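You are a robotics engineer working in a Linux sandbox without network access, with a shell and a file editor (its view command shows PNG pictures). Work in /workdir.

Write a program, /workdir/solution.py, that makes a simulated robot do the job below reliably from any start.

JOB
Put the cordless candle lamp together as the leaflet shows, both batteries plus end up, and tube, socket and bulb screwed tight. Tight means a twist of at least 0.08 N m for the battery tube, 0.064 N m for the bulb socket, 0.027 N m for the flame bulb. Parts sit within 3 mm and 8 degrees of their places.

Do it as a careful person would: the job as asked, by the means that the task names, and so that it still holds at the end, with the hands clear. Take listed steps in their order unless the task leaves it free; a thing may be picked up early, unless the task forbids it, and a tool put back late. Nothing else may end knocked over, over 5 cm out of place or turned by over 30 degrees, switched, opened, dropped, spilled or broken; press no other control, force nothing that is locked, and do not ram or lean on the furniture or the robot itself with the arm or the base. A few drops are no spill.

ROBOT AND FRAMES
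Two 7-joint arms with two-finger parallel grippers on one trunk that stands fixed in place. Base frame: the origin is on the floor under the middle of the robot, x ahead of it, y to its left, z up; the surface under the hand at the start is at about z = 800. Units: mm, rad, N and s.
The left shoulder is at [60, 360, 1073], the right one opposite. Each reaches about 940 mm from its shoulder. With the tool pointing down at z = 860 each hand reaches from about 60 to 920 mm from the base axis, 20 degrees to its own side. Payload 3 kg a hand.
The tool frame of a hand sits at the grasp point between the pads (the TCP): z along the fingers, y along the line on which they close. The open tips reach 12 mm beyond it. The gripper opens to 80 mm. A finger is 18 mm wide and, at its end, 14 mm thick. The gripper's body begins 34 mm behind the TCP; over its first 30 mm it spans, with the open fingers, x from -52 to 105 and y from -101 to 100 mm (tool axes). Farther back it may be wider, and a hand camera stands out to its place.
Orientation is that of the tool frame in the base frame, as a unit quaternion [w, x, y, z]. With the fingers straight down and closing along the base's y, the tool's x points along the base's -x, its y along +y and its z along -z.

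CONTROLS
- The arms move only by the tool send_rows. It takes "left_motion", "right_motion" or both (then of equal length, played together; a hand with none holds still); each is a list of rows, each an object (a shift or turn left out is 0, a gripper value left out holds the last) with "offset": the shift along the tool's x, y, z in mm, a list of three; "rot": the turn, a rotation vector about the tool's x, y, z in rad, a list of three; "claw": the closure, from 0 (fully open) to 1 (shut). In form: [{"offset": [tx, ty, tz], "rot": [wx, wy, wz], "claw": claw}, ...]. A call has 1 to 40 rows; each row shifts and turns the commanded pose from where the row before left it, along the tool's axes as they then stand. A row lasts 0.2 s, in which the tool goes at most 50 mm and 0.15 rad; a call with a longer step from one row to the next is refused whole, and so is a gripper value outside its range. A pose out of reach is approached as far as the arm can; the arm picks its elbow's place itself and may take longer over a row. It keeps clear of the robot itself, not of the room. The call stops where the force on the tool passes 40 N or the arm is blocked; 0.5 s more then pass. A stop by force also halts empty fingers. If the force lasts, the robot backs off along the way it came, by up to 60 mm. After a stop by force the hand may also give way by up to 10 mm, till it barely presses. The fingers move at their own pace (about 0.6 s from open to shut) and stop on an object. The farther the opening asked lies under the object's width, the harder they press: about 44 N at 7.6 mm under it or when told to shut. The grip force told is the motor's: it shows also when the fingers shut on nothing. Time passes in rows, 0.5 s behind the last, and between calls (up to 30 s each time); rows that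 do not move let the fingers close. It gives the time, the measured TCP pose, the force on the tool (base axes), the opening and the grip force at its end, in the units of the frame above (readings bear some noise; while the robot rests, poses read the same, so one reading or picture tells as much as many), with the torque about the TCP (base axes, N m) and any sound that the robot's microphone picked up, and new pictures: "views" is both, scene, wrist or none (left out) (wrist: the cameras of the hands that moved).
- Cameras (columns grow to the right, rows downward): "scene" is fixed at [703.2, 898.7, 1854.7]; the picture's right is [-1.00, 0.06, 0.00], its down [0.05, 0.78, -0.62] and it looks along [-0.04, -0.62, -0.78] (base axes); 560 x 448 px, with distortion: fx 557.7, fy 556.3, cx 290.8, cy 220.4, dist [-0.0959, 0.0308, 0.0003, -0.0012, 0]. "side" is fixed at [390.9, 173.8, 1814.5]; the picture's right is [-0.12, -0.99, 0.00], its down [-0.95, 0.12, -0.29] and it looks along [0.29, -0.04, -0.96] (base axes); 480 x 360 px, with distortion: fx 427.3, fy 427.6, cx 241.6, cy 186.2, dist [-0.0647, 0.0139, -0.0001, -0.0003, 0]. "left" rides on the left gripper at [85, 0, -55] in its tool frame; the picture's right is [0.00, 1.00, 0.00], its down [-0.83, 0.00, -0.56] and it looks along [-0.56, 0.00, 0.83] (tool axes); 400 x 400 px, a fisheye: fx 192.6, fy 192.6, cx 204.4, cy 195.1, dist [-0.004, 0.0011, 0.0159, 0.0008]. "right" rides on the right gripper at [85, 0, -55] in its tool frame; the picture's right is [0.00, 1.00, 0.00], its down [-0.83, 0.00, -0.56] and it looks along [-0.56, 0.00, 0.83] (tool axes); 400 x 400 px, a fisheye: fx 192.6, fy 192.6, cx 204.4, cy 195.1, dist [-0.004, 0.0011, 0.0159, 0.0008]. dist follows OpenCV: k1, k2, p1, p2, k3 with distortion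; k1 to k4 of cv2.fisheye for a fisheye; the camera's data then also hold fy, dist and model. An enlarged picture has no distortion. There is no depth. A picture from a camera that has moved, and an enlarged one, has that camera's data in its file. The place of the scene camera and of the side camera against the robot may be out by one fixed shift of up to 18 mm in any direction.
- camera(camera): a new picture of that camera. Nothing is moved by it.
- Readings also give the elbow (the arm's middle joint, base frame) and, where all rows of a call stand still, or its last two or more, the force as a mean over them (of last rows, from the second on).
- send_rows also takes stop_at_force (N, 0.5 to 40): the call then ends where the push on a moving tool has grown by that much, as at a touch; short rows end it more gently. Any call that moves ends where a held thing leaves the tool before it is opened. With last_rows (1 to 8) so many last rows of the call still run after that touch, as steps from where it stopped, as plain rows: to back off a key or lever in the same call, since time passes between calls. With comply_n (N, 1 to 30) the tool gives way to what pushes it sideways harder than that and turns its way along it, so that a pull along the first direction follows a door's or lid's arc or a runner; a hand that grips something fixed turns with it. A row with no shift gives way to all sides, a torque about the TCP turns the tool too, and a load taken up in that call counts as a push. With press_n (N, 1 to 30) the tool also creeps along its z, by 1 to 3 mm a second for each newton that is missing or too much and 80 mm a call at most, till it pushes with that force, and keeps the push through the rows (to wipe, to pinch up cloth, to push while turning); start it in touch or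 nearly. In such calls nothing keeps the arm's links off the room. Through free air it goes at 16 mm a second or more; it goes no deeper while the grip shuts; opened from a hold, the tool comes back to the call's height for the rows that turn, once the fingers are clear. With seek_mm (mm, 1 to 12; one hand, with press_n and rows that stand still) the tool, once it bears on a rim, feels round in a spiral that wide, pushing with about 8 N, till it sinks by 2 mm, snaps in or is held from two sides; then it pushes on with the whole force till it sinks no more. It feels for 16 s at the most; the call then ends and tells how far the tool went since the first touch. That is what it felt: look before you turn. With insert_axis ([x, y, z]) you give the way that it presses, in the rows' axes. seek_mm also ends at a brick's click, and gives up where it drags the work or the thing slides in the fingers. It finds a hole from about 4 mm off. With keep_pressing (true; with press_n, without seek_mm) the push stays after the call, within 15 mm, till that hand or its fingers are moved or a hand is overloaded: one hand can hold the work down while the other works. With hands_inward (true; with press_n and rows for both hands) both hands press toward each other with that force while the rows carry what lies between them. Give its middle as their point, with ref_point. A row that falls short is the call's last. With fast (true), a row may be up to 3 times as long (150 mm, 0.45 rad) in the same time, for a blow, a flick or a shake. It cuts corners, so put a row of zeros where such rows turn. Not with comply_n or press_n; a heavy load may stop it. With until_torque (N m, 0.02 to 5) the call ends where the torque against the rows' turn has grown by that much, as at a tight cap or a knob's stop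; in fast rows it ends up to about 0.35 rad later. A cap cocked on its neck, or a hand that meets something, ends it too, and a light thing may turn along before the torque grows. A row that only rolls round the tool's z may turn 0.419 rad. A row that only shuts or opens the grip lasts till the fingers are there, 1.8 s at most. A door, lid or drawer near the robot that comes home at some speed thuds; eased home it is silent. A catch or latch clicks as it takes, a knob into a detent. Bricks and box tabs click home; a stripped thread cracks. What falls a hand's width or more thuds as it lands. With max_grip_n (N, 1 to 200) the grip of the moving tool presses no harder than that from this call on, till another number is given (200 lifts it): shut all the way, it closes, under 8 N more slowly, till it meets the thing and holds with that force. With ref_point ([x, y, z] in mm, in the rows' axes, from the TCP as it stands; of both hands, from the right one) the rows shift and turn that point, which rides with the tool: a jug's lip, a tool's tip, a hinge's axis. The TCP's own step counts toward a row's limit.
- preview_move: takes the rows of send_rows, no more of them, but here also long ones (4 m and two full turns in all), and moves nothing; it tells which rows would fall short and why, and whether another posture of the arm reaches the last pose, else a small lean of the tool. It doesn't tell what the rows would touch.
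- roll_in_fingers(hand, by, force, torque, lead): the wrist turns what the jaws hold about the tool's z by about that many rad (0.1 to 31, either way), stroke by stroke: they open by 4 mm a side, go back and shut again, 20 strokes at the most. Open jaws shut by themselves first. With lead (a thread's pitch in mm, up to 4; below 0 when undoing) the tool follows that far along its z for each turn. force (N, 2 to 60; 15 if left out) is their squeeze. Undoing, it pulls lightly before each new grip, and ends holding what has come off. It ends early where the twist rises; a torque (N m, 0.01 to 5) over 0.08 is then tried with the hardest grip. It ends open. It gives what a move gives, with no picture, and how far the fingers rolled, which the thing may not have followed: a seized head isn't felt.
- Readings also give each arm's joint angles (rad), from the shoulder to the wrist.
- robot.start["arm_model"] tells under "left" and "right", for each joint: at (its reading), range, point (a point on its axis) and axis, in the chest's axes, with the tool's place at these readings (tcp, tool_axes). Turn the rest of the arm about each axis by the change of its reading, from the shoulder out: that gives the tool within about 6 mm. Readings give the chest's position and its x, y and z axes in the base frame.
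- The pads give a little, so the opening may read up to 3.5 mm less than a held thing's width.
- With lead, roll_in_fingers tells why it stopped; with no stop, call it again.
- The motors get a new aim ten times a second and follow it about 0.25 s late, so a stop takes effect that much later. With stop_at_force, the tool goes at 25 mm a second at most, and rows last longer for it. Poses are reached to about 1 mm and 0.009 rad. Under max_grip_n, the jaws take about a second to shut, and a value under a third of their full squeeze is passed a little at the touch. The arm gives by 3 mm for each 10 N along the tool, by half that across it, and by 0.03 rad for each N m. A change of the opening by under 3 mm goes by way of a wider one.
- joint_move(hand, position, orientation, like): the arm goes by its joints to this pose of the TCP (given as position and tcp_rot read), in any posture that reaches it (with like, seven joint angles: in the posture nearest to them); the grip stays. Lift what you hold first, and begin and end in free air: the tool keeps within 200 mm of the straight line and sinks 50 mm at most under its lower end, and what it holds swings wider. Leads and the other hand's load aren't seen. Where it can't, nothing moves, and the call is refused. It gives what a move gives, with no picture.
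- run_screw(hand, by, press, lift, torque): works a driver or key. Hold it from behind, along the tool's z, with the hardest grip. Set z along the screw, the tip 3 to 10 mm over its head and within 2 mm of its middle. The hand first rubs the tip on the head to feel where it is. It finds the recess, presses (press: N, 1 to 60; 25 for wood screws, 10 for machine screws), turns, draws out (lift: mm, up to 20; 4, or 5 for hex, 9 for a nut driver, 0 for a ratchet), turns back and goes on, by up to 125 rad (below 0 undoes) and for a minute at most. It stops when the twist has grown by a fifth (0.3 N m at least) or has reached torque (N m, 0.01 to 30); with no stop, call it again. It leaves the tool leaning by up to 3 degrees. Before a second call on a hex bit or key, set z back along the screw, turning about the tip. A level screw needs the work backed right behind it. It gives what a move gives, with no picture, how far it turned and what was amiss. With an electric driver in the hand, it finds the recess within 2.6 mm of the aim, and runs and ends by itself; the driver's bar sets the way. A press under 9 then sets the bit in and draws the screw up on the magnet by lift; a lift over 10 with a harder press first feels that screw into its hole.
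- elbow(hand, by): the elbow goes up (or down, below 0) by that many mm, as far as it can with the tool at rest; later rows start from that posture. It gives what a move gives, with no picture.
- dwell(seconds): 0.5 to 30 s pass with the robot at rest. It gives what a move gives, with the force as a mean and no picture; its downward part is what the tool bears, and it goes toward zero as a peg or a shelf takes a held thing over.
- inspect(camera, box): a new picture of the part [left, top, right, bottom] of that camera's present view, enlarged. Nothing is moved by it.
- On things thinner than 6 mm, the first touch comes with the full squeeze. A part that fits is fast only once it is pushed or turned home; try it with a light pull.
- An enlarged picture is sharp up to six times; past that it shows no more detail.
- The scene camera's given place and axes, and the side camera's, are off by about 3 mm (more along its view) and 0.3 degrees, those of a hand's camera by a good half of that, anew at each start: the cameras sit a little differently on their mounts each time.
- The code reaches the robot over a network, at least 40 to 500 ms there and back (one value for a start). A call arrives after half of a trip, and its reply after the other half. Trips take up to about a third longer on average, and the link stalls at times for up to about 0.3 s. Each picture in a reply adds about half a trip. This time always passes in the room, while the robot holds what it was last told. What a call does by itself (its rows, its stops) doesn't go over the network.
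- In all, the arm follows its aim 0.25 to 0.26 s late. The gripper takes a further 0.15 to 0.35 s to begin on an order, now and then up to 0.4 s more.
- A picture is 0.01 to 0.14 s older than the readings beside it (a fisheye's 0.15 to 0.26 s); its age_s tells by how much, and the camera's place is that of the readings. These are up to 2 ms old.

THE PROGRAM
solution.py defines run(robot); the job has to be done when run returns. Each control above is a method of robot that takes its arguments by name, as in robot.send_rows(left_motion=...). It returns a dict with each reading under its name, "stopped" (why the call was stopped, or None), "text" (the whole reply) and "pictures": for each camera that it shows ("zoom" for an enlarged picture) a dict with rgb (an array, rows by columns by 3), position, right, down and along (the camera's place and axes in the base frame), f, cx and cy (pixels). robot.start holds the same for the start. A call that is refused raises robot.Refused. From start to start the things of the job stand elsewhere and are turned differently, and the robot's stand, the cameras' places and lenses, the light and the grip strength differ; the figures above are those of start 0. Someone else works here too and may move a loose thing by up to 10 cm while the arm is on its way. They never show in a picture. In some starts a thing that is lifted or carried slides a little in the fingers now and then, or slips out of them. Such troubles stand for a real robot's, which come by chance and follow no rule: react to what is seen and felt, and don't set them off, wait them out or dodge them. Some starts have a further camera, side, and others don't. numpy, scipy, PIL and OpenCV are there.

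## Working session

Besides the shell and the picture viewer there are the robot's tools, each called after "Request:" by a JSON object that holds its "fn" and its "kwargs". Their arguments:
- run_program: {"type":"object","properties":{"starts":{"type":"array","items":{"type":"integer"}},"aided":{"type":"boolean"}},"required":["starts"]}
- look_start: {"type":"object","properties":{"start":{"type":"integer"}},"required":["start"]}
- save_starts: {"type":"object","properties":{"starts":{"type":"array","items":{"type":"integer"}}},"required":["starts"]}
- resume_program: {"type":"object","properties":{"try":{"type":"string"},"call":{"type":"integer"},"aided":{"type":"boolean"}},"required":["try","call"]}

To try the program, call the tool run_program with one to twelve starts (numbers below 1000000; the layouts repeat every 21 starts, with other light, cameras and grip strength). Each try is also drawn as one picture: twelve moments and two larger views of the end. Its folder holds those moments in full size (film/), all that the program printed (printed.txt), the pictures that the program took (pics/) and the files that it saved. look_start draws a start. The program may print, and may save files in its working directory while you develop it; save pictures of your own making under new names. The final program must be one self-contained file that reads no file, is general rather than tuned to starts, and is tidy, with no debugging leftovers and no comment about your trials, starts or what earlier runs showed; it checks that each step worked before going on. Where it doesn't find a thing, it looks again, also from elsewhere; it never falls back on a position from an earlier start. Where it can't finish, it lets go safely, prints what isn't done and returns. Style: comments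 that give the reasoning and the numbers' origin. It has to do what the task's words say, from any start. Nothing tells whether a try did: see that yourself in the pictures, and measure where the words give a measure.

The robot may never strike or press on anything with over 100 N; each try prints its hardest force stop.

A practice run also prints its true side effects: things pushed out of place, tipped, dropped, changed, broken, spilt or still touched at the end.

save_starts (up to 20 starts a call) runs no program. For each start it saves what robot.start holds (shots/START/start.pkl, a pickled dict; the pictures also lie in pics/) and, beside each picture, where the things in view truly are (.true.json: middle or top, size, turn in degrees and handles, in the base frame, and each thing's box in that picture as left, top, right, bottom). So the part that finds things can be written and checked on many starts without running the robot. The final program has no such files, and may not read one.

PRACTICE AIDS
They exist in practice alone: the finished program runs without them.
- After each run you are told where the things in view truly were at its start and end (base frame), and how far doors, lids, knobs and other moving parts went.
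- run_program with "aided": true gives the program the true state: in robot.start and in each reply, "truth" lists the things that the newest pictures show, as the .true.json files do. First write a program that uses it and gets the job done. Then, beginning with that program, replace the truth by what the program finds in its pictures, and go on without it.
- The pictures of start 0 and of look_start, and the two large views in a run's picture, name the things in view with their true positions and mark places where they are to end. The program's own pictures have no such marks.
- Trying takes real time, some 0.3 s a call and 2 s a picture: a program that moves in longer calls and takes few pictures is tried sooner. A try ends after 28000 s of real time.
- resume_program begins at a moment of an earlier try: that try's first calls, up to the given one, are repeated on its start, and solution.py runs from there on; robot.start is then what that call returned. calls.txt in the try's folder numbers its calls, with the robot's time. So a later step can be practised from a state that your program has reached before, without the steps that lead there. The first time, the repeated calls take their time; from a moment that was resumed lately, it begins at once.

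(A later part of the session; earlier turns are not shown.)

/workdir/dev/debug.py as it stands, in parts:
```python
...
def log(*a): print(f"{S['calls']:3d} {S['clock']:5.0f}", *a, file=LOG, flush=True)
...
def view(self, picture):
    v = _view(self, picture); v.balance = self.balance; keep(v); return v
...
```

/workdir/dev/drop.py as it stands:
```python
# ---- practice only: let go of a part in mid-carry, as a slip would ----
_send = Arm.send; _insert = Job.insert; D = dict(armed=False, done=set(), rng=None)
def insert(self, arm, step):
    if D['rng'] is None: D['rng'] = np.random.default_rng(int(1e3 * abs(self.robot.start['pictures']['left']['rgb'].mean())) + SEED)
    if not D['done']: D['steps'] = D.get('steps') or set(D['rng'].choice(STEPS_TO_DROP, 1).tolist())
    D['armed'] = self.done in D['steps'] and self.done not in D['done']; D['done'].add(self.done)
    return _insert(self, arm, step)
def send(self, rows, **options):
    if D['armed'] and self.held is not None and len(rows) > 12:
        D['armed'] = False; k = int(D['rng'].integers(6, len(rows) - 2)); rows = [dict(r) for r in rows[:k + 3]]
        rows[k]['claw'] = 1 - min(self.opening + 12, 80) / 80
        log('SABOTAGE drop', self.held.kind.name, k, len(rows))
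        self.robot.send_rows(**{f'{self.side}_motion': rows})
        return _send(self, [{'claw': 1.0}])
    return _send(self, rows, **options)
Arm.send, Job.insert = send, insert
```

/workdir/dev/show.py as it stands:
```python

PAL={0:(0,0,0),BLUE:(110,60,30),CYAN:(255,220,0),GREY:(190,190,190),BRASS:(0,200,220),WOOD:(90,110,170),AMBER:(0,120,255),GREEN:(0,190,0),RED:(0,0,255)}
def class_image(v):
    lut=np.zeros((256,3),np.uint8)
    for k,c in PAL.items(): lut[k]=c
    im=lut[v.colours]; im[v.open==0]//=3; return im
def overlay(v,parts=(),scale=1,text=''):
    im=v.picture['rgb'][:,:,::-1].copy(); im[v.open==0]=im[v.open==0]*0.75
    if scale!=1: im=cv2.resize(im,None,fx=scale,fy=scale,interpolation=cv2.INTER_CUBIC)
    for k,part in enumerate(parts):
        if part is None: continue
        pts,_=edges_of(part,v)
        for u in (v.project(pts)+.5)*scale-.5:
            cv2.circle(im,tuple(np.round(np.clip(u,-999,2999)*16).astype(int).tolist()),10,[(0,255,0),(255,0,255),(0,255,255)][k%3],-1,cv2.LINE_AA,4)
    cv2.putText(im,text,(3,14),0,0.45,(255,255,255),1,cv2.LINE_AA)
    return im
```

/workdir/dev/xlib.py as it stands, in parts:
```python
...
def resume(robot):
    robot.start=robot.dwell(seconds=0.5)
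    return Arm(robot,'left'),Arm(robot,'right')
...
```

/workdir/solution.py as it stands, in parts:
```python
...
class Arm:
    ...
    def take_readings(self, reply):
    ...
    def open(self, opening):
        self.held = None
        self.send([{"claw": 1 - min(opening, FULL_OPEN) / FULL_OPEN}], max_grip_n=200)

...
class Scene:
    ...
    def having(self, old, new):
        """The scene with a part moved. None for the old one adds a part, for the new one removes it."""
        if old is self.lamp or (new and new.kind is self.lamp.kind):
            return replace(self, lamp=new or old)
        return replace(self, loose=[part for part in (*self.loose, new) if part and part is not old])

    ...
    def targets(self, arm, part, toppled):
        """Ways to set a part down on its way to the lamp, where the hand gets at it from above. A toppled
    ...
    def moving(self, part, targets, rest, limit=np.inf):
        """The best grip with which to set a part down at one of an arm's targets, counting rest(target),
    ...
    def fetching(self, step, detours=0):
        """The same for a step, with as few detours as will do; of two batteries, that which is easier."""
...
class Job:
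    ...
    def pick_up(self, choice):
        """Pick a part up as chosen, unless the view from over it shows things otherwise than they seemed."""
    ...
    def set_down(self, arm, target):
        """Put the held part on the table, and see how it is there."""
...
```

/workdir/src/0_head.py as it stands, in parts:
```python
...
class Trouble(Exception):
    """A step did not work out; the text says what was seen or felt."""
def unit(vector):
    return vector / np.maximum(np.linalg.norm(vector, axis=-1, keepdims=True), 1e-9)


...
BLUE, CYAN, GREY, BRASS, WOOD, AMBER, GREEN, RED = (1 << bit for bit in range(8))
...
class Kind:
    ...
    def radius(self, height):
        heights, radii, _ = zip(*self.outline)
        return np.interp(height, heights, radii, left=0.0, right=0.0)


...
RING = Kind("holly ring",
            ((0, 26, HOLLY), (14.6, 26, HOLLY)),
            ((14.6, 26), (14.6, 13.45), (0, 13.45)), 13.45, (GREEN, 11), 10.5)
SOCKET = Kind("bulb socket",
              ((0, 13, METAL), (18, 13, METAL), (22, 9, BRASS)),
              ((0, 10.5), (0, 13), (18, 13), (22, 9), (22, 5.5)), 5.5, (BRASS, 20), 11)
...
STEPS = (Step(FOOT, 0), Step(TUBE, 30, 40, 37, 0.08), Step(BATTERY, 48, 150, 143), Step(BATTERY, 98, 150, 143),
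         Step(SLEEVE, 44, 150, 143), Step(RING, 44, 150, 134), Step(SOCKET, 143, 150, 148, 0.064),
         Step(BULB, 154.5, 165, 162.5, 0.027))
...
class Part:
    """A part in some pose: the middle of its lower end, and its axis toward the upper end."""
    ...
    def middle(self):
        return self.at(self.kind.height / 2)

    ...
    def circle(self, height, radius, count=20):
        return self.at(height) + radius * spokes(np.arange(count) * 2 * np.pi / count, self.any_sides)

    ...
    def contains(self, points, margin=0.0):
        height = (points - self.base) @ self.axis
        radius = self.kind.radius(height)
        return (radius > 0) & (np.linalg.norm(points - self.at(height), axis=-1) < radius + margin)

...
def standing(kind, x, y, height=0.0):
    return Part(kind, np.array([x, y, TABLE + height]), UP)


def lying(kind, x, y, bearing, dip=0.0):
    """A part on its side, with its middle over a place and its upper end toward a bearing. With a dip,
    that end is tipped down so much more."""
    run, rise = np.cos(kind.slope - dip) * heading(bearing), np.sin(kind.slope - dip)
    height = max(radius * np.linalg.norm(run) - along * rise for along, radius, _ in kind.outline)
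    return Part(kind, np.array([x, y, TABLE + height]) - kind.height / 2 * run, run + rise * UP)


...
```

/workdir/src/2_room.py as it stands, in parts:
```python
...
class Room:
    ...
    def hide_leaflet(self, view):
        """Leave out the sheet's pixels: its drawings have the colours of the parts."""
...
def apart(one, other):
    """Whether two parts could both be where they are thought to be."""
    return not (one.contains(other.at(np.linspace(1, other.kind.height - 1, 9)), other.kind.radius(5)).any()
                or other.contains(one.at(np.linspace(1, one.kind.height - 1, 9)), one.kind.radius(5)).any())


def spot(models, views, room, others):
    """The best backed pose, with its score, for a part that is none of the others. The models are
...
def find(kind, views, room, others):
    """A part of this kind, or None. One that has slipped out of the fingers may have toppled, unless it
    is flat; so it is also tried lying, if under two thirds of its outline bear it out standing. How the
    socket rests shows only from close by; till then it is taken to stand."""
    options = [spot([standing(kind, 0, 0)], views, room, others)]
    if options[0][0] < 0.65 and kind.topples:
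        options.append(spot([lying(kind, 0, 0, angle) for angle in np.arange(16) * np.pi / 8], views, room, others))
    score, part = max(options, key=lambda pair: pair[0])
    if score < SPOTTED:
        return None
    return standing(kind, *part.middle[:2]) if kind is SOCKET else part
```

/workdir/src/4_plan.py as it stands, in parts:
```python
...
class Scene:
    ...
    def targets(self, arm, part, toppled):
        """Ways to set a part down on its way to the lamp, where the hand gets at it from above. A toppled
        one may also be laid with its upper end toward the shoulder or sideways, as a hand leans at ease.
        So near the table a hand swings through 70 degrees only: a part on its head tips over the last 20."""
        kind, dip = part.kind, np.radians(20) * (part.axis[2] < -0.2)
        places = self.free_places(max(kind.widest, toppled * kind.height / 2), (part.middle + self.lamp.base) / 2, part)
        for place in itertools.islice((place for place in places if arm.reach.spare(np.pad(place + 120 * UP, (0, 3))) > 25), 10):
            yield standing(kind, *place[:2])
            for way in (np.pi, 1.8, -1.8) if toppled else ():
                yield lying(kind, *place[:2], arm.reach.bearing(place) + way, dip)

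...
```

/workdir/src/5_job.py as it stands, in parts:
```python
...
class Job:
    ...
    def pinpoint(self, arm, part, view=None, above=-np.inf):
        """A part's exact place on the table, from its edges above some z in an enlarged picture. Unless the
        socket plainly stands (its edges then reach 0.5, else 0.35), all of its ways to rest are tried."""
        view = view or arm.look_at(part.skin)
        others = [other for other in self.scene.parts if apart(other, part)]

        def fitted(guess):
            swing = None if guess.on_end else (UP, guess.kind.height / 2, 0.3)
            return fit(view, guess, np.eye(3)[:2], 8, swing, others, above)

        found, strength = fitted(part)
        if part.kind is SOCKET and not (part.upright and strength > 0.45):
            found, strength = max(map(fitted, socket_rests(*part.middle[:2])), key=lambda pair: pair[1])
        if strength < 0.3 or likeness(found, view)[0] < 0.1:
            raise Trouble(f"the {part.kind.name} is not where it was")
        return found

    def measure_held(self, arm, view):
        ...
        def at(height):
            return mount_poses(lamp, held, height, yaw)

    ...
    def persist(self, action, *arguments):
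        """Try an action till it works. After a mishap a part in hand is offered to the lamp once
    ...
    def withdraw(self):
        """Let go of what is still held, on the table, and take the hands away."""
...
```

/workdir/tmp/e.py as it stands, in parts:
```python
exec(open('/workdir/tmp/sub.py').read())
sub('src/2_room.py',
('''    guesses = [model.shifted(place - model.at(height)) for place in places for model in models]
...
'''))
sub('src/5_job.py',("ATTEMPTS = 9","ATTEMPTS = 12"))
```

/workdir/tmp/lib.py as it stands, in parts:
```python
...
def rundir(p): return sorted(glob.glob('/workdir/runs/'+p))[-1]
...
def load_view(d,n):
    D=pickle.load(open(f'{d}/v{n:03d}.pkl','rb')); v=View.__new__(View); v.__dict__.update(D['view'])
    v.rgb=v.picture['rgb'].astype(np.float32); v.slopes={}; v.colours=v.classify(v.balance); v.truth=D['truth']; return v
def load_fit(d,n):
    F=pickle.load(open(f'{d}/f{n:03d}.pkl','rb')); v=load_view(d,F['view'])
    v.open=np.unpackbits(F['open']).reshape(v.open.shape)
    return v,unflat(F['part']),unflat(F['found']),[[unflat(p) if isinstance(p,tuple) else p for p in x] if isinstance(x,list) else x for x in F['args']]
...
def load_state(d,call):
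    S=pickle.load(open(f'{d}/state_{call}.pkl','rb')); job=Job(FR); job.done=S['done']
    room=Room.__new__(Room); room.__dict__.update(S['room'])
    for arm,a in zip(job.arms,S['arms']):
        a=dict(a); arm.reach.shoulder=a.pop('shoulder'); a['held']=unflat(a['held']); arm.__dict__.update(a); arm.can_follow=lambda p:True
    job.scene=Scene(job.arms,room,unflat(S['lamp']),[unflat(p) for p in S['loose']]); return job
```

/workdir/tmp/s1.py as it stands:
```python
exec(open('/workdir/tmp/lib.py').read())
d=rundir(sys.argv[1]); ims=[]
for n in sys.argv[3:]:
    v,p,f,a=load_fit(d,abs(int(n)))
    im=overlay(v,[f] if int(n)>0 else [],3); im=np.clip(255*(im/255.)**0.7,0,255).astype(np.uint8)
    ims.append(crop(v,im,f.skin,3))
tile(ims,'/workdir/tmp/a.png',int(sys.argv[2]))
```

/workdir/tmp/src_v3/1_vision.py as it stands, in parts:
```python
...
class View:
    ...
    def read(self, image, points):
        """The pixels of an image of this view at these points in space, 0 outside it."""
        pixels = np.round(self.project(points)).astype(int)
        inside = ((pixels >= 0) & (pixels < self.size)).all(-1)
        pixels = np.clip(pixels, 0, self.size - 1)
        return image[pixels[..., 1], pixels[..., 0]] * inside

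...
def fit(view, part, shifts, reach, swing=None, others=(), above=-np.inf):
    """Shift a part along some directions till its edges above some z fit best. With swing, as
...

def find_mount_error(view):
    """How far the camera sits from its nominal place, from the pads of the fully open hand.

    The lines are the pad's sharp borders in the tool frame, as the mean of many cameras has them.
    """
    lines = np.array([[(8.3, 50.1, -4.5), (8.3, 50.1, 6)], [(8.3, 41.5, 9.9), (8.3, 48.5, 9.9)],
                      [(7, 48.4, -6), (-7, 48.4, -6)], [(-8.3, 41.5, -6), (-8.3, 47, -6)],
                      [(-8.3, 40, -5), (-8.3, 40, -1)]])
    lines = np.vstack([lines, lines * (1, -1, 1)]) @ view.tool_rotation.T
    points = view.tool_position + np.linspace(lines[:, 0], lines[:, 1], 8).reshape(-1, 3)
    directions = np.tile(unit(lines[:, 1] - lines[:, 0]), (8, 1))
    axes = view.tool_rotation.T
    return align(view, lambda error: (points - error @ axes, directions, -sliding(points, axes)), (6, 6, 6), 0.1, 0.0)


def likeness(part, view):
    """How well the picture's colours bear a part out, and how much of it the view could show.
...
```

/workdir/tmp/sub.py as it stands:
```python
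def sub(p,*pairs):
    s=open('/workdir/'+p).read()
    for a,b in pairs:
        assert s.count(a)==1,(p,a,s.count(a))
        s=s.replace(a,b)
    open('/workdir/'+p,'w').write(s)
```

```bash
cd /workdir; grep -n "SABOTAGE\|trouble\|> survey\|> fetch\|> add" runs/037_start152/log.txt | cut -c1-150 | head -24; sed -n 152,168p runs/037_start152/calls.txt | cut -c1-150; cat mkdrop.sh
```

```text
1:  0     0 > survey
17: 20    24 > add battery tube
18: 20    24 > fetch battery tube
29: 31    66 ! trouble in insert the battery tube left the fingers
30: 31    66 ! trouble in add the battery tube left the fingers
31: 31    66 > survey
47: 50    89 > add battery tube
48: 50    89 > fetch battery tube
95: 92   184 > add battery
96: 92   184 > fetch battery
119:112   218 > add battery
120:112   218 > fetch battery
143:132   250 > add candle sleeve
144:132   250 > fetch candle sleeve
168:151   284 > add holly ring
169:151   284 > fetch holly ring
178:159   296 SABOTAGE drop holly ring 16 19
181:161   303 ! trouble in insert the holly ring left the fingers
182:161   303 ! trouble in add the holly ring left the fingers
183:161   303 > survey
194:179   323 > add holly ring
200:184   351 ! trouble in confirm the holly ring is not to be seen on the lamp
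201:184   351 ! trouble in add the holly ring is not to be seen on the lamp
202:184   351 > survey
152 285.1 s preview_move
153 288.3 s send_rows
154 290.8 s send_rows
155 290.9 s inspect
156 292.6 s send_rows
157 294.1 s send_rows
158 295.9 s send_rows
159 296.2 s preview_move
160 300.6 s send_rows
161 303.0 s send_rows
162 303.1 s preview_move
163 307.3 s send_rows
164 307.4 s inspect
165 307.5 s inspect
166 307.7 s preview_move
167 310.9 s send_rows
168 311.0 s inspect
#!/bin/sh
cd /workdir
{ cat src/[0-9]*.py dev/show.py dev/debug.py; echo "STEPS_TO_DROP = $1; SEED = ${2:-0}"; cat dev/drop.py; } > solution.py
python -m py_compile solution.py; rm -rf __pycache__
```

```bash
cd /workdir; cp -r src tmp/src_v4; cat > tmp/e1.py <<'EOF'
from sub import sub
sub('src/0_head.py',("13.45, (GREEN, 11), 10.5)","13.45, (GREEN, 11), 10.5, 6.4)"))
sub('src/1_vision.py',('''def find_mount_error(view):''','''def shows_berries(view, ring):
    """Whether the berries are on the ring's upper side. They cover an eighth of it; the other side is bare."""
    points = np.vstack([ring.circle(RING.height, radius, 90) for radius in (17, 19, 21, 23)])
    return view.read(view.colours == RED, points).mean() > 0.04


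def find_mount_error(view):'''))
sub('src/2_room.py',('''    """Whether two parts could both be where they are thought to be."""
    return not (one.contains(other.at(np.linspace(1, other.kind.height - 1, 9)), other.kind.radius(5)).any()
                or other.contains(one.at(np.linspace(1, one.kind.height - 1, 9)), one.kind.radius(5)).any())
''','''    """Whether two parts could both be where they are thought to be: the axis of each is clear of the other.
    No more than 8 mm are asked, since a wide part may lean on its neighbour."""
    return not any(outer.contains(inner.at(np.linspace(1, inner.kind.height - 1, 9)), min(inner.kind.radius(5), 8)).any()
                   for inner, outer in ((one, other), (other, one)))
'''))
sub('src/4_plan.py',('''        So near the table a hand swings through 70 degrees only: a part on its head tips over the last 20."""
        kind, dip = part.kind, np.radians(20) * (part.axis[2] < -0.2)
''','''        So near the table a hand swings through 70 degrees only: a part on its head tips over the last 20.
        The ring holds the hand higher, and would fall back from more than 5."""
        kind, dip = part.kind, np.radians(20 if part.kind.topples else 5) * (part.axis[2] < -0.2)
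'''))
sub('src/5_job.py',('''        found, strength = fitted(part)
        if part.kind is SOCKET''','''        flat_ring = part.kind is RING and part.on_end
        found, strength = fitted(standing(RING, *part.base[:2]) if flat_ring else part)
        if part.kind is SOCKET'''),
('''            raise Trouble(f"the {part.kind.name} is not where it was")
        return found
''','''            raise Trouble(f"the {part.kind.name} is not where it was")
        return lying(RING, *found.base[:2], 0.0, np.pi / 2) if flat_ring and not shows_berries(view, found) else found
'''))
EOF
cd tmp && python e1.py; cd ..
cat > dev/resume.py <<'EOF'
# ---- practice only: go on from the middle of an earlier try ----
_init = Job.__init__
def init(self, robot):
    first = pickle.load(open(f'/workdir/shots/{START}/start.pkl', 'rb')); now = robot.start
    robot.start = first; _init(self, robot); robot.start = now
    for arm in self.arms: arm.take_readings(now); arm.aim = arm.pose
    self.done, self.offers = DONE, OFFERS
Job.__init__ = init
def _run(robot):
    job = Job(robot)
    with suppress(Trouble):
        for step in STEPS[DONE:UNTIL]:
            job.persist(job.add, step)
    job.withdraw(); print('done', job.done)
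EOF
cat > mkres.sh <<'EOF'
#!/bin/sh
cd /workdir
{ cat src/[0-9]*.py dev/show.py dev/debug.py; echo "START, DONE, OFFERS, UNTIL = $1, $2, $3, $4"; cat dev/resume.py; } > solution.py
python -m py_compile solution.py; rm -rf __pycache__
EOF
chmod +x mkres.sh; ./mkres.sh 158 5 1 6; ls shots/158
```

```text
pics
start.pkl
```

Request:
{"fn": "resume_program", "kwargs": {"try": "037_start158", "call": 135, "aided": true}}

```text
start 158: the program ran to its end; ended at 739 s after 244 calls; force stops 0; side effects: none; picture: runs/039_start158/film.png
truly, at the start (base frame, mm): weighted lamp foot middle [696.0, -88.0, 820.0], turned -36.0 degrees; battery middle [824.0, -157.0, 825.0], turned 7.0 degrees; battery middle [583.0, -304.0, 825.0], turned 156.0 degrees; candle sleeve middle [775.0, -271.0, 848.0], turned -120.0 degrees; holly ring middle [599.0, 59.0, 808.0], turned -165.0 degrees; battery tube middle [867.0, -41.0, 860.0], turned 4.0 degrees; bulb socket middle [566.0, -17.0, 811.0], turned 25.0 degrees; flame bulb middle [583.0, -384.0, 829.0], turned -10.0 degrees; leaflet middle [833.0, 229.0, 933.0], turned -91.0 degrees; drilled parts block middle [680.0, -300.0, 810.0], turned -90.0 degrees
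truly, at the end (base frame, mm): weighted lamp foot middle [696.0, -86.0, 820.0], turned -32.0 degrees; battery middle [706.0, -202.0, 827.0], turned -9.0 degrees; battery middle [697.0, -86.0, 873.0], turned 173.0 degrees; candle sleeve middle [775.0, -271.0, 848.0], turned -120.0 degrees; holly ring middle [599.0, 59.0, 808.0], turned -165.0 degrees; battery tube middle [696.0, -86.0, 890.0], turned 50.0 degrees; bulb socket middle [566.0, -17.0, 811.0], turned 25.0 degrees; flame bulb middle [583.0, -384.0, 829.0], turned -10.0 degrees; tissue box middle [729.0, 602.0, 836.0], turned -72.0 degrees; drilled parts block middle [680.0, -300.0, 810.0], turned -90.0 degrees
truly, parts that move: top wrapping sideboard drawer slides from 0 (shut) to 308 (open) mm: 0 at the start, 0 to 0 on the way, 0 at the end; right wrapping sideboard door turns from 0 (shut) to 108 (open) degrees: 0 at the start, 0 to 0 on the way, 0 at the end
Step 6, attempt 1: the foot is not to be seen.
Step 6, attempt 2: the foot is not to be seen.
Step 6, attempt 3: the foot is not to be seen.
Step 6, attempt 4: the foot is not to be seen.
Step 6, attempt 5: the foot is not to be seen.
Step 6, attempt 6: the foot is not to be seen.
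Step 6, attempt 7: the foot is not to be seen.
Step 6, attempt 8: the foot is not to be seen.
Step 6, attempt 9: the foot is not to be seen.
Step 6, attempt 10: the foot is not to be seen.
Step 6, attempt 11: the foot is not to be seen.
Step 6, attempt 12: the foot is not to be seen.
done 5
robot time 740 s, calls 244, real 474 s
```

```bash
cd /workdir; cat > dev/flip.py <<'EOF'
# ---- practice only: turn the ring on its head before it is needed ----
_add = Job.add; F = dict(done=False); _berries = shows_berries
def shows_berries(view, ring):
    points = np.vstack([ring.circle(RING.height, radius, 90) for radius in (17, 19, 21, 23)])
    log('berries', round(view.read(view.colours == RED, points).mean(), 3))
    return _berries(view, ring) != F.get('lie', False)
def add(self, step):
    if step.kind is RING and not F['done']:
        F['done'] = F['lie'] = True
        try:
            ring = next(p for p in self.scene.loose if p.kind is RING)
            self.scene = self.scene.having(ring, lying(RING, *ring.base[:2], 0.0, np.pi / 2))
            for n in range(4):
                ring = next(p for p in self.scene.loose if p.kind is RING); sc = self.scene
                if ring.upright: break
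                c = sc.moving(ring, {a: [t for t in sc.targets(a, ring, True) if t.upright != ring.on_end] for a in self.arms}, lambda t: 0.0)
                log('SABOTAGE', c.cost)
                if c.cost == np.inf: break
                self.pick_up(c)
                if self.holder: self.set_down(self.holder, c.target)
        finally: F['lie'] = False
        r = self.robot.camera(camera='scene')
        log('TRUTH', [(t['name'], t['centre'], t['tilt']) for t in r['truth'] if t['name'] == step.kind.name])
        raise Trouble('turned on purpose')
    return _add(self, step)
Job.add = add
EOF
cat > mkflip.sh <<'EOF'
#!/bin/sh
cd /workdir
cat src/[0-9]*.py dev/show.py dev/debug.py dev/flip.py > solution.py
python -m py_compile solution.py; rm -rf __pycache__
EOF
chmod +x mkflip.sh; ./mkflip.sh
cat > tmp/t_flip.py <<'EOF'
exec(open('/workdir/tmp/lib.py').read())
for d in sorted(glob.glob('/workdir/runs/032_*'))[:6]:
    for f in sorted(glob.glob(d+'/state_*')):
        job=load_state(d,int(f.split('_')[-1][:-4]))
        if job.done==5: break
    sc=job.scene; ring=next(p for p in sc.loose if p.kind is RING); sc=sc.having(ring,lying(RING,*ring.base[:2],0.,np.pi/2))
    t=time.time(); c=sc.fetching(STEPS[5],2)
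    print(d[-12:],ring.base,round(c.cost,0),c.arm and (c.arm.side,np.degrees(np.linalg.norm(c.pose[3:5])).round(),c.target.base,c.target.axis.round(2).tolist()),f'{time.time()-t:.0f}s',flush=True)
EOF
OMP_NUM_THREADS=1 OPENBLAS_NUM_THREADS=1 timeout 500 python tmp/t_flip.py
```

```text
Traceback (most recent call last):
  File "/workdir/tmp/t_flip.py", line 6, in <module>
    sc=job.scene; ring=next(p for p in sc.loose if p.kind is RING); sc=sc.having(ring,lying(RING,*ring.base[:2],0.,np.pi/2))
       ^^^
NameError: name 'job' is not defined. Did you mean: 'Job'?
```

```bash
cd /workdir; ls runs | awk -F_ '{print $1}' | uniq -c | tail -12; ls runs/032_*| head -12; ls runs/037_start153 | grep state
```

```text
      4 027
      4 028
     10 029
     10 030
     10 031
     10 032
     12 033
      6 034
      8 035
      6 036
      8 037
      1 039
runs/032_start108:

runs/032_start118:

runs/032_start119:

runs/032_start122:

runs/032_start123:

runs/032_start127:

state_102.pkl
state_130.pkl
state_152.pkl
state_174.pkl
state_195.pkl
state_214.pkl
state_256.pkl
state_62.pkl
```

```bash
cd /workdir; for d in runs/03[3-7]*; do n=$(ls $d | grep -c state_); [ $n -gt 0 ] && echo -n "$(basename $d):$n "; done; echo; df -h /workdir | tail -1; sed -i "s#runs/032_\*'))\[:6\]#runs/037_*'))[:8]#" tmp/t_flip.py; OMP_NUM_THREADS=1 OPENBLAS_NUM_THREADS=1 timeout 550 python tmp/t_flip.py
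```

```text
034_start130:8 034_start132:14 034_start133:8 034_start134:14 034_start135:14 034_start141:14 035_start126:8 035_start131:8 035_start133:14 035_start136:8 035_start137:14 035_start138:14 035_start140:14 035_start141:16 036_start126:8 036_start130:8 036_start132:8 036_start135:8 036_start137:8 036_start138:8 037_start151:9 037_start152:17 037_start153:8 037_start154:8 037_start155:8 037_start156:19 037_start157:8 037_start158:9 
/dev/vda        252G   14G   68G  17% /
037_start151 [725.4 -41.6 800. ] 443.0 ('right', np.float64(25.0), array([701.3, -91.9, 827.2]), [-0.59, 0.8, -0.09]) 124s
037_start152 [ 581.5 -132.8  800. ] 366.0 ('left', np.float64(25.0), array([605.5, 101.9, 827.2]), [0.2, 0.98, -0.09]) 61s
037_start153 [614.7  40.2 800. ] 328.0 ('left', np.float64(25.0), array([604.1, 151.8, 827.2]), [0.12, 0.99, -0.09]) 21s
037_start154 [706.8  43.8 800. ] 397.0 ('right', np.float64(25.0), array([ 678.8, -167.2,  827.2]), [-0.51, 0.85, -0.09]) 90s
037_start155 [632.8   4.5 800. ] 318.0 ('right', np.float64(25.0), array([ 657.3, -111.9,  827.2]), [-0.59, 0.8, -0.09]) 18s
037_start156 [675.9 -26.5 800. ] 322.0 ('right', np.float64(25.0), array([ 636.2, -145.8,  827.2]), [0.11, -0.99, -0.09]) 24s
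037_start157 [650.  296.1 800. ] 425.0 ('right', np.float64(30.0), array([605.2, -69. , 827.2]), [0.25, -0.97, -0.09]) 61s
037_start158 [598.3  59.1 800. ] 324.0 ('right', np.float64(25.0), array([604. ,  68.6, 827.2]), [0.41, -0.91, -0.09]) 16s
```

Request:
{"fn": "run_program", "kwargs": {"starts": [153,155,158,154], "aided": true}}

```text
start 153: the program ran to its end; ended at 602 s after 274 calls; force stops 0; side effects: none; picture: runs/040_start153/film.png
truly, at the start (base frame, mm): weighted lamp foot middle [735.0, -35.0, 820.0], turned -103.0 degrees; battery middle [704.0, -122.0, 825.0], turned 40.0 degrees; battery middle [589.0, -131.0, 825.0], turned 53.0 degrees; candle sleeve middle [898.0, -271.0, 848.0], turned 92.0 degrees; holly ring middle [614.0, 38.0, 808.0], turned -36.0 degrees; battery tube middle [772.0, -159.0, 860.0], turned 86.0 degrees; bulb socket middle [597.0, 273.0, 811.0], turned 169.0 degrees; flame bulb middle [620.0, -319.0, 829.0], turned 162.0 degrees; drilled parts block middle [680.0, -250.0, 810.0], turned -90.0 degrees; leaflet middle [823.0, 269.0, 933.0], turned -93.0 degrees
truly, at the end (base frame, mm): weighted lamp foot middle [699.0, -35.0, 820.0], turned -103.0 degrees; battery middle [699.0, -35.0, 923.0], turned 27.0 degrees; battery middle [698.0, -34.0, 873.0], turned 75.0 degrees; candle sleeve middle [699.0, -35.0, 892.0], turned 145.0 degrees; holly ring middle [698.0, -36.0, 852.0], turned -53.0 degrees; battery tube middle [699.0, -35.0, 890.0], turned 97.0 degrees; bulb socket middle [699.0, -35.0, 954.0], turned 138.0 degrees; flame bulb middle [699.0, -35.0, 984.0], turned -131.0 degrees
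truly, parts that move: top wrapping sideboard drawer slides from 0 (shut) to 308 (open) mm: 0 at the start, 0 to 0 on the way, 0 at the end; right wrapping sideboard door turns from 0 (shut) to 108 (open) degrees: 0 at the start, 0 to 0 on the way, 0 at the end; middle wrapping sideboard drawer slides from 0 (shut) to 308 (open) mm: 0 at the start, 0 to 0 on the way, 0 at the end
Step 6, attempt 1: the holly ring is not where it was.
The lamp is together.
robot time 601 s, calls 274, real 519 s

start 155: the program ran to its end; ended at 1567 s after 840 calls; force stops 0; side effects: none; picture: runs/040_start155/film.png
truly, at the start (base frame, mm): weighted lamp foot middle [666.0, 190.0, 820.0], turned 109.0 degrees; battery middle [640.0, -273.0, 825.0], turned 1.0 degrees; battery middle [832.0, -403.0, 825.0], turned -54.0 degrees; candle sleeve middle [734.0, -130.0, 848.0], turned -22.0 degrees; holly ring middle [633.0, 2.0, 808.0], turned 136.0 degrees; battery tube middle [801.0, -154.0, 860.0], turned 170.0 degrees; bulb socket middle [731.0, -58.0, 811.0], turned 173.0 degrees; flame bulb middle [896.0, -165.0, 829.0], turned -177.0 degrees; drilled parts block middle [730.0, -350.0, 810.0], turned -90.0 degrees; leaflet middle [889.0, 170.0, 933.0], turned -90.0 degrees
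truly, at the end (base frame, mm): weighted lamp foot middle [658.0, -106.0, 820.0], turned 117.0 degrees; battery middle [658.0, -105.0, 923.0], turned 16.0 degrees; battery middle [658.0, -105.0, 873.0], turned -28.0 degrees; candle sleeve middle [658.0, -105.0, 892.0], turned 24.0 degrees; holly ring middle [700.0, 190.0, 826.0], turned 178.0 degrees; battery tube middle [658.0, -106.0, 890.0], turned -173.0 degrees; bulb socket middle [731.0, -58.0, 811.0], turned 173.0 degrees; flame bulb middle [896.0, -165.0, 829.0], turned -177.0 degrees; drilled parts block middle [730.0, -350.0, 810.0], turned -90.0 degrees
truly, parts that move: top wrapping sideboard drawer slides from 0 (shut) to 308 (open) mm: 0 at the start, 0 to 0 on the way, 0 at the end; middle wrapping sideboard drawer slides from 0 (shut) to 308 (open) mm: 0 at the start, 0 to 0 on the way, 0 at the end; right wrapping sideboard door turns from 0 (shut) to 108 (open) degrees: 0 at the start, 0 to 0 on the way, 0 at the end
Step 6, attempt 1: turned on purpose.
Step 6, attempt 2: no holly ring is to be seen.
Step 6, attempt 3: no holly ring is to be seen.
Step 6, attempt 4: no holly ring is to be seen.
Step 6, attempt 5: no holly ring is to be seen.
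Step 6, attempt 6: no holly ring is to be seen.
Step 6, attempt 7: no holly ring is to be seen.
Step 6, attempt 8: no holly ring is to be seen.
Step 6, attempt 9: no holly ring is to be seen.
Step 6, attempt 10: no holly ring is to be seen.
Step 6, attempt 11: no holly ring is to be seen.
Step 6, attempt 12: no holly ring is to be seen.
Not done: holly ring, bulb socket, flame bulb.
robot time 1567 s, calls 840, real 1577 s

start 158: the program ran to its end; ended at 1302 s after 820 calls; force stops 0; side effects: none; picture: runs/040_start158/film.png
truly, at the start (base frame, mm): weighted lamp foot middle [696.0, -88.0, 820.0], turned -36.0 degrees; battery middle [824.0, -157.0, 825.0], turned 7.0 degrees; battery middle [583.0, -304.0, 825.0], turned 156.0 degrees; candle sleeve middle [775.0, -271.0, 848.0], turned -120.0 degrees; holly ring middle [599.0, 59.0, 808.0], turned -165.0 degrees; battery tube middle [867.0, -41.0, 860.0], turned 4.0 degrees; bulb socket middle [566.0, -17.0, 811.0], turned 25.0 degrees; flame bulb middle [583.0, -384.0, 829.0], turned -10.0 degrees; leaflet middle [833.0, 229.0, 933.0], turned -91.0 degrees; drilled parts block middle [680.0, -300.0, 810.0], turned -90.0 degrees
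truly, at the end (base frame, mm): weighted lamp foot middle [697.0, -88.0, 820.0], turned -34.0 degrees; battery middle [697.0, -88.0, 923.0], turned 45.0 degrees; battery middle [697.0, -88.0, 873.0], turned 173.0 degrees; candle sleeve middle [696.0, -88.0, 892.0], turned -101.0 degrees; holly ring middle [650.0, 21.0, 826.0], turned -161.0 degrees; battery tube middle [697.0, -88.0, 890.0], turned 50.0 degrees; bulb socket middle [566.0, -17.0, 811.0], turned 25.0 degrees; flame bulb middle [583.0, -384.0, 829.0], turned -10.0 degrees; tissue box middle [729.0, 602.0, 836.0], turned -72.0 degrees; drilled parts block middle [680.0, -300.0, 810.0], turned -90.0 degrees
truly, parts that move: top wrapping sideboard drawer slides from 0 (shut) to 308 (open) mm: 0 at the start, 0 to 0 on the way, 0 at the end; right wrapping sideboard door turns from 0 (shut) to 108 (open) degrees: 0 at the start, 0 to 0 on the way, 0 at the end
Step 6, attempt 1: the holly ring is not where it was.
Step 6, attempt 2: no holly ring is to be seen.
Step 6, attempt 3: no holly ring is to be seen.
Step 6, attempt 4: no holly ring is to be seen.
Step 6, attempt 5: no holly ring is to be seen.
Step 6, attempt 6: no holly ring is to be seen.
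Step 6, attempt 7: no holly ring is to be seen.
Step 6, attempt 8: no holly ring is to be seen.
Step 6, attempt 9: no holly ring is to be seen.
Step 6, attempt 10: no holly ring is to be seen.
Step 6, attempt 11: no holly ring is to be seen.
Step 6, attempt 12: no holly ring is to be seen.
Not done: holly ring, bulb socket, flame bulb.
robot time 1302 s, calls 820, real 1243 s

start 154: the program ran to its end; ended at 1601 s after 838 calls; force stops 0; side effects: none; picture: runs/040_start154/film.png
truly, at the start (base frame, mm): weighted lamp foot middle [810.0, -84.0, 820.0], turned 115.0 degrees; battery middle [709.0, -245.0, 825.0], turned -114.0 degrees; battery middle [667.0, -31.0, 825.0], turned -77.0 degrees; candle sleeve middle [908.0, -116.0, 848.0], turned 17.0 degrees; holly ring middle [707.0, 43.0, 808.0], turned 12.0 degrees; battery tube middle [869.0, -212.0, 860.0], turned -43.0 degrees; bulb socket middle [755.0, 113.0, 811.0], turned 96.0 degrees; flame bulb middle [680.0, -285.0, 829.0], turned -154.0 degrees; drilled parts block middle [780.0, -300.0, 810.0], turned -90.0 degrees
truly, at the end (base frame, mm): weighted lamp foot middle [770.0, -117.0, 820.0], turned -16.0 degrees; battery middle [771.0, -116.0, 923.0], turned -85.0 degrees; battery middle [771.0, -116.0, 873.0], turned -83.0 degrees; candle sleeve middle [771.0, -117.0, 892.0], turned -50.0 degrees; holly ring middle [686.0, -68.0, 826.0], turned 12.0 degrees; battery tube middle [770.0, -117.0, 890.0], turned -143.0 degrees; bulb socket middle [755.0, 113.0, 811.0], turned 96.0 degrees; flame bulb middle [680.0, -285.0, 829.0], turned -154.0 degrees
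truly, parts that move: top wrapping sideboard drawer slides from 0 (shut) to 308 (open) mm: 0 at the start, 0 to 0 on the way, 0 at the end; right wrapping sideboard door turns from 0 (shut) to 108 (open) degrees: 0 at the start, 0 to 0 on the way, 0 at the end
Step 6, attempt 1: turned on purpose.
Step 6, attempt 2: no holly ring is to be seen.
Step 6, attempt 3: no holly ring is to be seen.
Step 6, attempt 4: no holly ring is to be seen.
Step 6, attempt 5: no holly ring is to be seen.
Step 6, attempt 6: no holly ring is to be seen.
Step 6, attempt 7: no holly ring is to be seen.
Step 6, attempt 8: no holly ring is to be seen.
Step 6, attempt 9: no holly ring is to be seen.
Step 6, attempt 10: no holly ring is to be seen.
Step 6, attempt 11: no holly ring is to be seen.
Step 6, attempt 12: no holly ring is to be seen.
Not done: holly ring, bulb socket, flame bulb.
robot time 1601 s, calls 838, real 1495 s
```

```bash
cd /workdir; for s in 153 155 158 154; do echo == $s; n=$(grep -n SABOTAGE runs/040_start$s/log.txt | head -1 | cut -d: -f1); tail -n +$n runs/040_start$s/log.txt | grep -E "SABOTAGE|TRUTH|berries|fit.* holly|trouble in (pick|set)|> (pick|set)|heard" | head -15 | sed -E 's/  +/ /g; s/array//g' | cut -c1-190; done
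```

```text
== 153
141 303 SABOTAGE 163.81300764958505
141 303 > pick_up left holly ring cost 164 [612.8, 39.69, 816.09, -0.38, -0.22, -1.04] -> ('holly ring', ([603.6, 106.9, 827.2]), ([ 0.2, 1. , -0.1]))
147 321 #29 v32 fit2 holly ring moved [0.4 1.7 0. ] s=0.29 like=0.87/1.00 err [-0.2 2.3 -0.7] tilt 0/0 local [17.1 -0.5 35.9] 25.0
147 321 ! trouble in pick_up the holly ring is not where it was
167 352 > pick_up right holly ring cost 0 [613.32, 39.18, 813.5, 0.0, -0.0, 1.49] -> None
173 372 #30 v42 fit2 holly ring moved [ 0.7 -0.4 0. ] s=0.40 like=0.85/1.00 err [ 0.1 0.8 -0.7] tilt 0/0 local [-0.5 -1.2 40.9] 0.0
173 372 berries 0.119
179 384 #31 v43 fit1 holly ring moved [-0. -0. -0.3] s=0.37 like=0.88/0.76 err [ 0. 0.4 -1.1] tilt 0/0 local [ 0.1 0. 12.5] -0.0
179 384 #32 v43 fit1s holly ring moved [ 0.1 0.2 -0.2] s=0.38 like=0.87/0.76 err [ 0. 0.5 -1. ] tilt 1/0 local [-0.2 0. 12.4] -1.4
188 402 #35 v44 fit1 holly ring moved [ 0. 0. -8.2] s=0.42 like=0.86/1.00 err [-1.1 1. -2.9] tilt 0/0 local [ -0.2 -0.2 135.8] 0.2
188 402 > pick_up left bulb socket cost 0 [596.76, 273.51, 814.0, -0.0, -0.0, -1.02] -> None
230 495 > pick_up right flame bulb cost 3 [619.4, -317.03, 829.5, 0.0, -0.0, 0.07] -> None
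== 155
136 267 SABOTAGE 163.31288135070932
136 267 > pick_up left holly ring cost 163 [630.46, 4.04, 816.09, -0.34, -0.27, -0.9] -> ('holly ring', ([699.8, 186.7, 827.2]), ([ 0. , 1. , -0.1]))
142 283 #29 v32 fit2 holly ring moved [0.8 0.1 0. ] s=0.39 like=0.86/1.00 err [-1. 1.2 -0.7] tilt 0/0 local [17.3 1.2 38.3] 25.1
142 283 berries 0.142
145 288 > set_down left holly ring
152 305 #30 v33 fit2s holly ring moved [-0.4 -5.9 0. ] s=0.32 like=0.76/1.00 err [-0.4 -1.9 0.5] tilt 95/90 local [-48.2 -1.1 22.9] -155.1
152 305 SABOTAGE inf
153 305 TRUTH [('holly ring', [700.0, 190.0, 826.0], 90)]
== 158
125 241 SABOTAGE 163.60620537831122
125 241 > pick_up right holly ring cost 164 [598.53, 57.87, 816.09, 0.43, 0.06, 1.7] -> ('holly ring', ([649.6, 23.9, 827.2]), ([ 0.3, -0.9, -0.1]))
129 252 #27 v29 fit2 holly ring moved [ 1.1 -1.1 0. ] s=0.43 like=0.88/1.00 err [ 0.5 -0.9 -0.7] tilt 0/0 local [17.6 -0.4 38. ] 24.8
129 252 berries 0.122
132 256 > set_down right holly ring
139 272 #28 v30 fit2s holly ring moved [-2.1 5.6 0. ] s=0.28 like=0.78/1.00 err [0. 1.6 0.5] tilt 95/90 local [-47.3 1.2 21.9] -154.9
139 272 ! trouble in set_down the holly ring is not where it was
== 154
140 298 SABOTAGE 162.60895374656826
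140 298 > pick_up right holly ring cost 163 [706.11, 42.49, 816.09, 0.34, -0.27, 0.9] -> ('holly ring', ([690.6, -63.9, 827.2]), ([ 0.2, -1. , -0.1]))
144 310 #31 v33 fit2 holly ring moved [-0.5 -0.9 0. ] s=0.41 like=0.90/1.00 err [-0.6 -0.4 -0.7] tilt 0/0 local [17.1 0.2 38.3] 25.0
144 310 berries 0.122
147 315 > set_down right holly ring
154 332 #32 v34 fit2s holly ring moved [-5.3 4.8 0. ] s=0.31 like=0.77/1.00 err [1. 1.9 0.5] tilt 95/90 local [-48. 4.1 22.5] -155.0
154 332 SABOTAGE inf
155 332 TRUTH [('holly ring', [686.0, -68.0, 826.0], 90)]
```

```bash
cd /workdir; python - <<'EOF'
import glob,re,collections,numpy as np
R=collections.defaultdict(list)
for f in glob.glob('/workdir/runs/0[2-4]*/log.txt'):
    for m in re.finditer(r'fit(\ds?) (.*?) moved .*? s=([\d.]+) like=(-?[\d.]+)/([\d.]+) err \[(.*?)\]',open(f).read()):
        e=np.array(m[6].split(),float)
        R[m[2],m[1]].append((float(m[3]),float(m[4]),np.linalg.norm(e[:2]),f.split('/')[-2]))
for k in sorted(R):
    if k[1][0]!='2': continue
    a=np.array([r[:3] for r in R[k]]); good=a[a[:,2]<3.5]; bad=a[a[:,2]>=6]
    if k[0]=='bulb socket' or not len(good): continue
    print(k,len(good),'s',np.percentile(good[:,0],[0,2,10,50]).round(2),'like',np.percentile(good[:,1],[0,2,50]).round(2),'bad',[(b[0],b[1],round(b[2])) for b in bad.tolist()][:8])
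EOF
python tmp/s1.py 040_start158 2 27 28
```

```text
('battery', '2') 168 s [0.42 0.47 0.52 0.56] like [0.77 0.85 0.92] bad []
('battery', '2s') 51 s [0.37 0.42 0.48 0.54] like [0.14 0.14 0.56] bad [(0.02, 0.01, 96), (0.02, 0.01, 87)]
('battery tube', '2') 90 s [0.48 0.49 0.5  0.56] like [0.57 0.78 0.87] bad []
('battery tube', '2s') 19 s [0.48 0.49 0.51 0.56] like [0.61 0.66 0.9 ] bad [(0.25, 0.74, 104), (0.25, 0.54, 13)]
('candle sleeve', '2') 79 s [0.5  0.55 0.56 0.59] like [0.9  0.91 0.95] bad []
('candle sleeve', '2s') 11 s [0.32 0.36 0.54 0.56] like [0.59 0.65 0.92] bad [(0.09, 0.27, 73), (0.12, -0.15, 96)]
('flame bulb', '2') 60 s [0.41 0.45 0.47 0.51] like [0.78 0.78 0.9 ] bad []
('flame bulb', '2s') 17 s [0.43 0.44 0.46 0.49] like [0.5  0.56 0.76] bad [(0.01, 0.01, 44), (0.02, 0.01, 70)]
('foot', '2') 175 s [0.37 0.46 0.52 0.57] like [0.74 0.82 0.89] bad [(0.04, -0.08, 64), (0.02, -0.01, 70), (0.06, -0.12, 60), (0.08, -0.1, 47)]
('holly ring', '2') 80 s [0.29 0.34 0.36 0.4 ] like [0.78 0.82 0.87] bad [(0.01, 0.01, 85), (0.01, 0.01, 93), (0.01, 0.01, 89)]
('holly ring', '2s') 3 s [0.28 0.28 0.29 0.31] like [0.76 0.76 0.77] bad []
('lamp', '2') 1007 s [0.23 0.4  0.44 0.54] like [0.37 0.42 0.84] bad [(0.06, -0.26, 8), (0.18, 0.31, 11)]
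```

View /workdir/tmp/a.png

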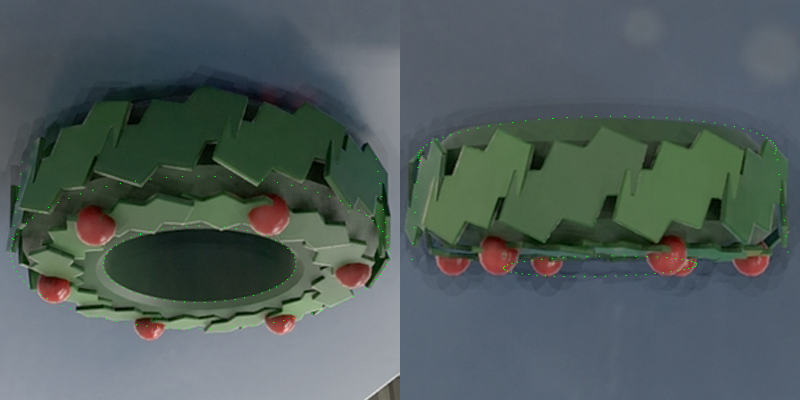

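```bash
cd /workdir; cat > tmp/e2.py <<'EOF'
from sub import sub
sub('src/1_vision.py',('''def shows_berries(view, ring):
    """Whether the berries are on the ring's upper side. They cover an eighth of it; the other side is bare."""
    points = np.vstack([ring.circle(RING.height, radius, 90) for radius in (17, 19, 21, 23)])
    return view.read(view.colours == RED, points).mean() > 0.04
''','''def by_berries(ring, views):
    """The ring, turned over if the views show that its berries are at the other end. They cover an
    eighth of their side; the other side is bare. Views from about edge on have no say."""
    vote = 0.0
    for view in views:
        facing = unit(view.eye - ring.middle) @ ring.axis
        side = np.vstack([ring.circle(RING.height * (facing > 0), radius, 90) for radius in (17, 19, 21, 23)])
        if abs(facing) > 0.3 and view.read(view.open, side).mean() > 0.5:
            vote += facing * (view.read(view.colours == RED, side).mean() - 0.04)
    return ring if vote >= 0 else Part(RING, ring.at(RING.height), -ring.axis)
'''))
sub('src/2_room.py',('''    """A part of this kind, or None. One that has slipped out of the fingers may have toppled, unless it
    is flat; so it is also tried lying, if under two thirds of its outline bear it out standing. How the
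    socket rests shows only from close by; till then it is taken to stand."""
    options = [spot([standing(kind, 0, 0)], views, room, others)]
    if options[0][0] < 0.65 and kind.topples:
''','''    """A part of this kind, or None. One that has slipped out of the fingers may have toppled, so it is also
    tried lying, if under two thirds of its outline bear it out standing. How the socket rests, and which
    side of a flat ring is up, shows only from close by; till then they are taken to stand."""
    options = [spot([standing(kind, 0, 0)], views, room, others)]
    if options[0][0] < 0.65:
'''),('''        return None
    return standing(kind, *part.middle[:2]) if kind is SOCKET else part
''','''        return None
    if kind is RING and not part.upright:
        return by_berries(part, views)
    return standing(kind, *part.middle[:2]) if kind is SOCKET else part
'''))
sub('src/5_job.py',('''        flat_ring = part.kind is RING and part.on_end
        found, strength = fitted(standing(RING, *part.base[:2]) if flat_ring else part)
''','''        ring = part.kind is RING        # ragged with leaves, and of the same outline either way up
        found, strength = fitted(standing(RING, *part.base[:2]) if ring and part.on_end else part)
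'''),('''        if strength < 0.3 or likeness(found, view)[0] < 0.1:
''','''        if strength < (0.2 if ring else 0.3) or likeness(found, view)[0] < 0.1:
'''),('''        return lying(RING, *found.base[:2], 0.0, np.pi / 2) if flat_ring and not shows_berries(view, found) else found
''','''        return by_berries(found, [view]) if ring else found
'''))
EOF
cd tmp && python e2.py; cd ..
cat > tmp/t_ring.py <<'EOF'
exec(open('/workdir/tmp/lib.py').read())
import re
# close-ups
n=0;bad=[]
for d in sorted(glob.glob('/workdir/runs/0[34]*')):
    try: L=open(d+'/log.txt').read()
    except: continue
    for m in re.finditer(r'#(\d+) v(\d+) fit2s? holly ring.* s=([\d.]+).*tilt \d+/(\d+)',L):
        if float(m[3])<0.2: continue
        try: v,p,f,a=load_fit(d,int(m[1]))
        except Exception as e: continue
        n+=1; g=by_berries(f,[v]); side=np.vstack([f.circle(14.6, r, 90) for r in (17, 19, 21, 23)])
        bad.append((round(v.read(v.colours==RED,side).mean(),3),round(v.read(v.open,side).mean(),2),g is f,d[-12:],m[4]))
bad.sort(); print(n,*bad[:6],min(b[1] for b in bad),sep='\n')
# surveys
for run in sys.argv[1:]:
    d=rundir(run); L=open(d+'/log.txt').read(); vs=sorted({int(x) for x in re.findall(r'in v(\d+)\+7',L)})
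    st=sorted(int(f.split('_')[-1][:-4]) for f in glob.glob(d+'/state_*')); sc=load_state(d,st[-1]).scene; out=[]
    for v0 in vs[1:][-4:]:
        views=[load_view(d,v0+k) for k in range(8)]
        for v in views: sc.room.hide_leaflet(v)
        others=[sc.lamp]+[p for p in sc.loose if p.kind is not RING]
        s0,p0=spot([standing(RING,0,0)],views,sc.room,others)
        s,p=spot([lying(RING,0,0,a) for a in np.arange(16)*np.pi/8],views,sc.room,others)
        q=p and by_berries(p,views)
        out.append(f'{s0:.2f}/{s:.2f}'+(str(p.middle[:2].round())+f'{np.degrees(q.bearing):.0f}' if s>.3 else ''))
    print(run,*out,flush=True)
EOF
OMP_NUM_THREADS=1 OPENBLAS_NUM_THREADS=1 timeout 570 python tmp/t_ring.py 040_start155 040_start158 040_start154 037_start152 037_start158 035_start133 035_start138
```

```text
61
(np.float64(0.0), np.float64(1.0), False, '037_start158', '180')
(np.float64(0.0), np.float64(1.0), True, '040_start154', '90')
(np.float64(0.0), np.float64(1.0), True, '040_start155', '90')
(np.float64(0.0), np.float64(1.0), True, '040_start158', '90')
(np.float64(0.106), np.float64(1.0), True, '035_start131', '0')
(np.float64(0.106), np.float64(1.0), True, '036_start132', '0')
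1.0
040_start155 0.34/0.74[698. 191.]-90 0.34/0.75[698. 191.]-90 0.30/0.72[700. 192.]-90 0.27/0.78[698. 191.]-90
040_start158 0.23/0.80[650.  20.]109 0.22/0.79[650.  21.]108 0.29/0.79[650.  20.]109 0.24/0.80[650.  21.]108
040_start154 0.29/0.80[687. -68.]100 0.29/0.81[686. -68.]104 0.27/0.80[686. -68.]103 0.32/0.80[686. -68.]104
037_start152 0.62/0.49[715. -11.]-67 0.65/0.50[718. -11.]-95 0.64/0.51[717. -16.]-104 0.65/0.55[715. -17.]-103
037_start158 0.78/0.40[669. -33.]-99 0.78/0.40[671.  -4.]-81
035_start133 0.00/0.00 0.00/0.00 0.00/0.00 0.00/0.00
035_start138 0.00/0.00 0.00/0.00 0.00/0.00 0.00/0.00
```

```bash
cd /workdir; cat > dev/flip.py <<'EOF'
# ---- practice only: take the ring's bare side for its upper one, so that it has to be turned over ----
_berries = by_berries
def by_berries(ring, views):
    other = Part(RING, ring.at(RING.height), -ring.axis)
    a, b = _berries(ring, views) is ring, _berries(other, views) is other
    log('berries', a, b)
    return other if a and not b else ring
EOF
./mkflip.sh
```

```text
(no output)
```

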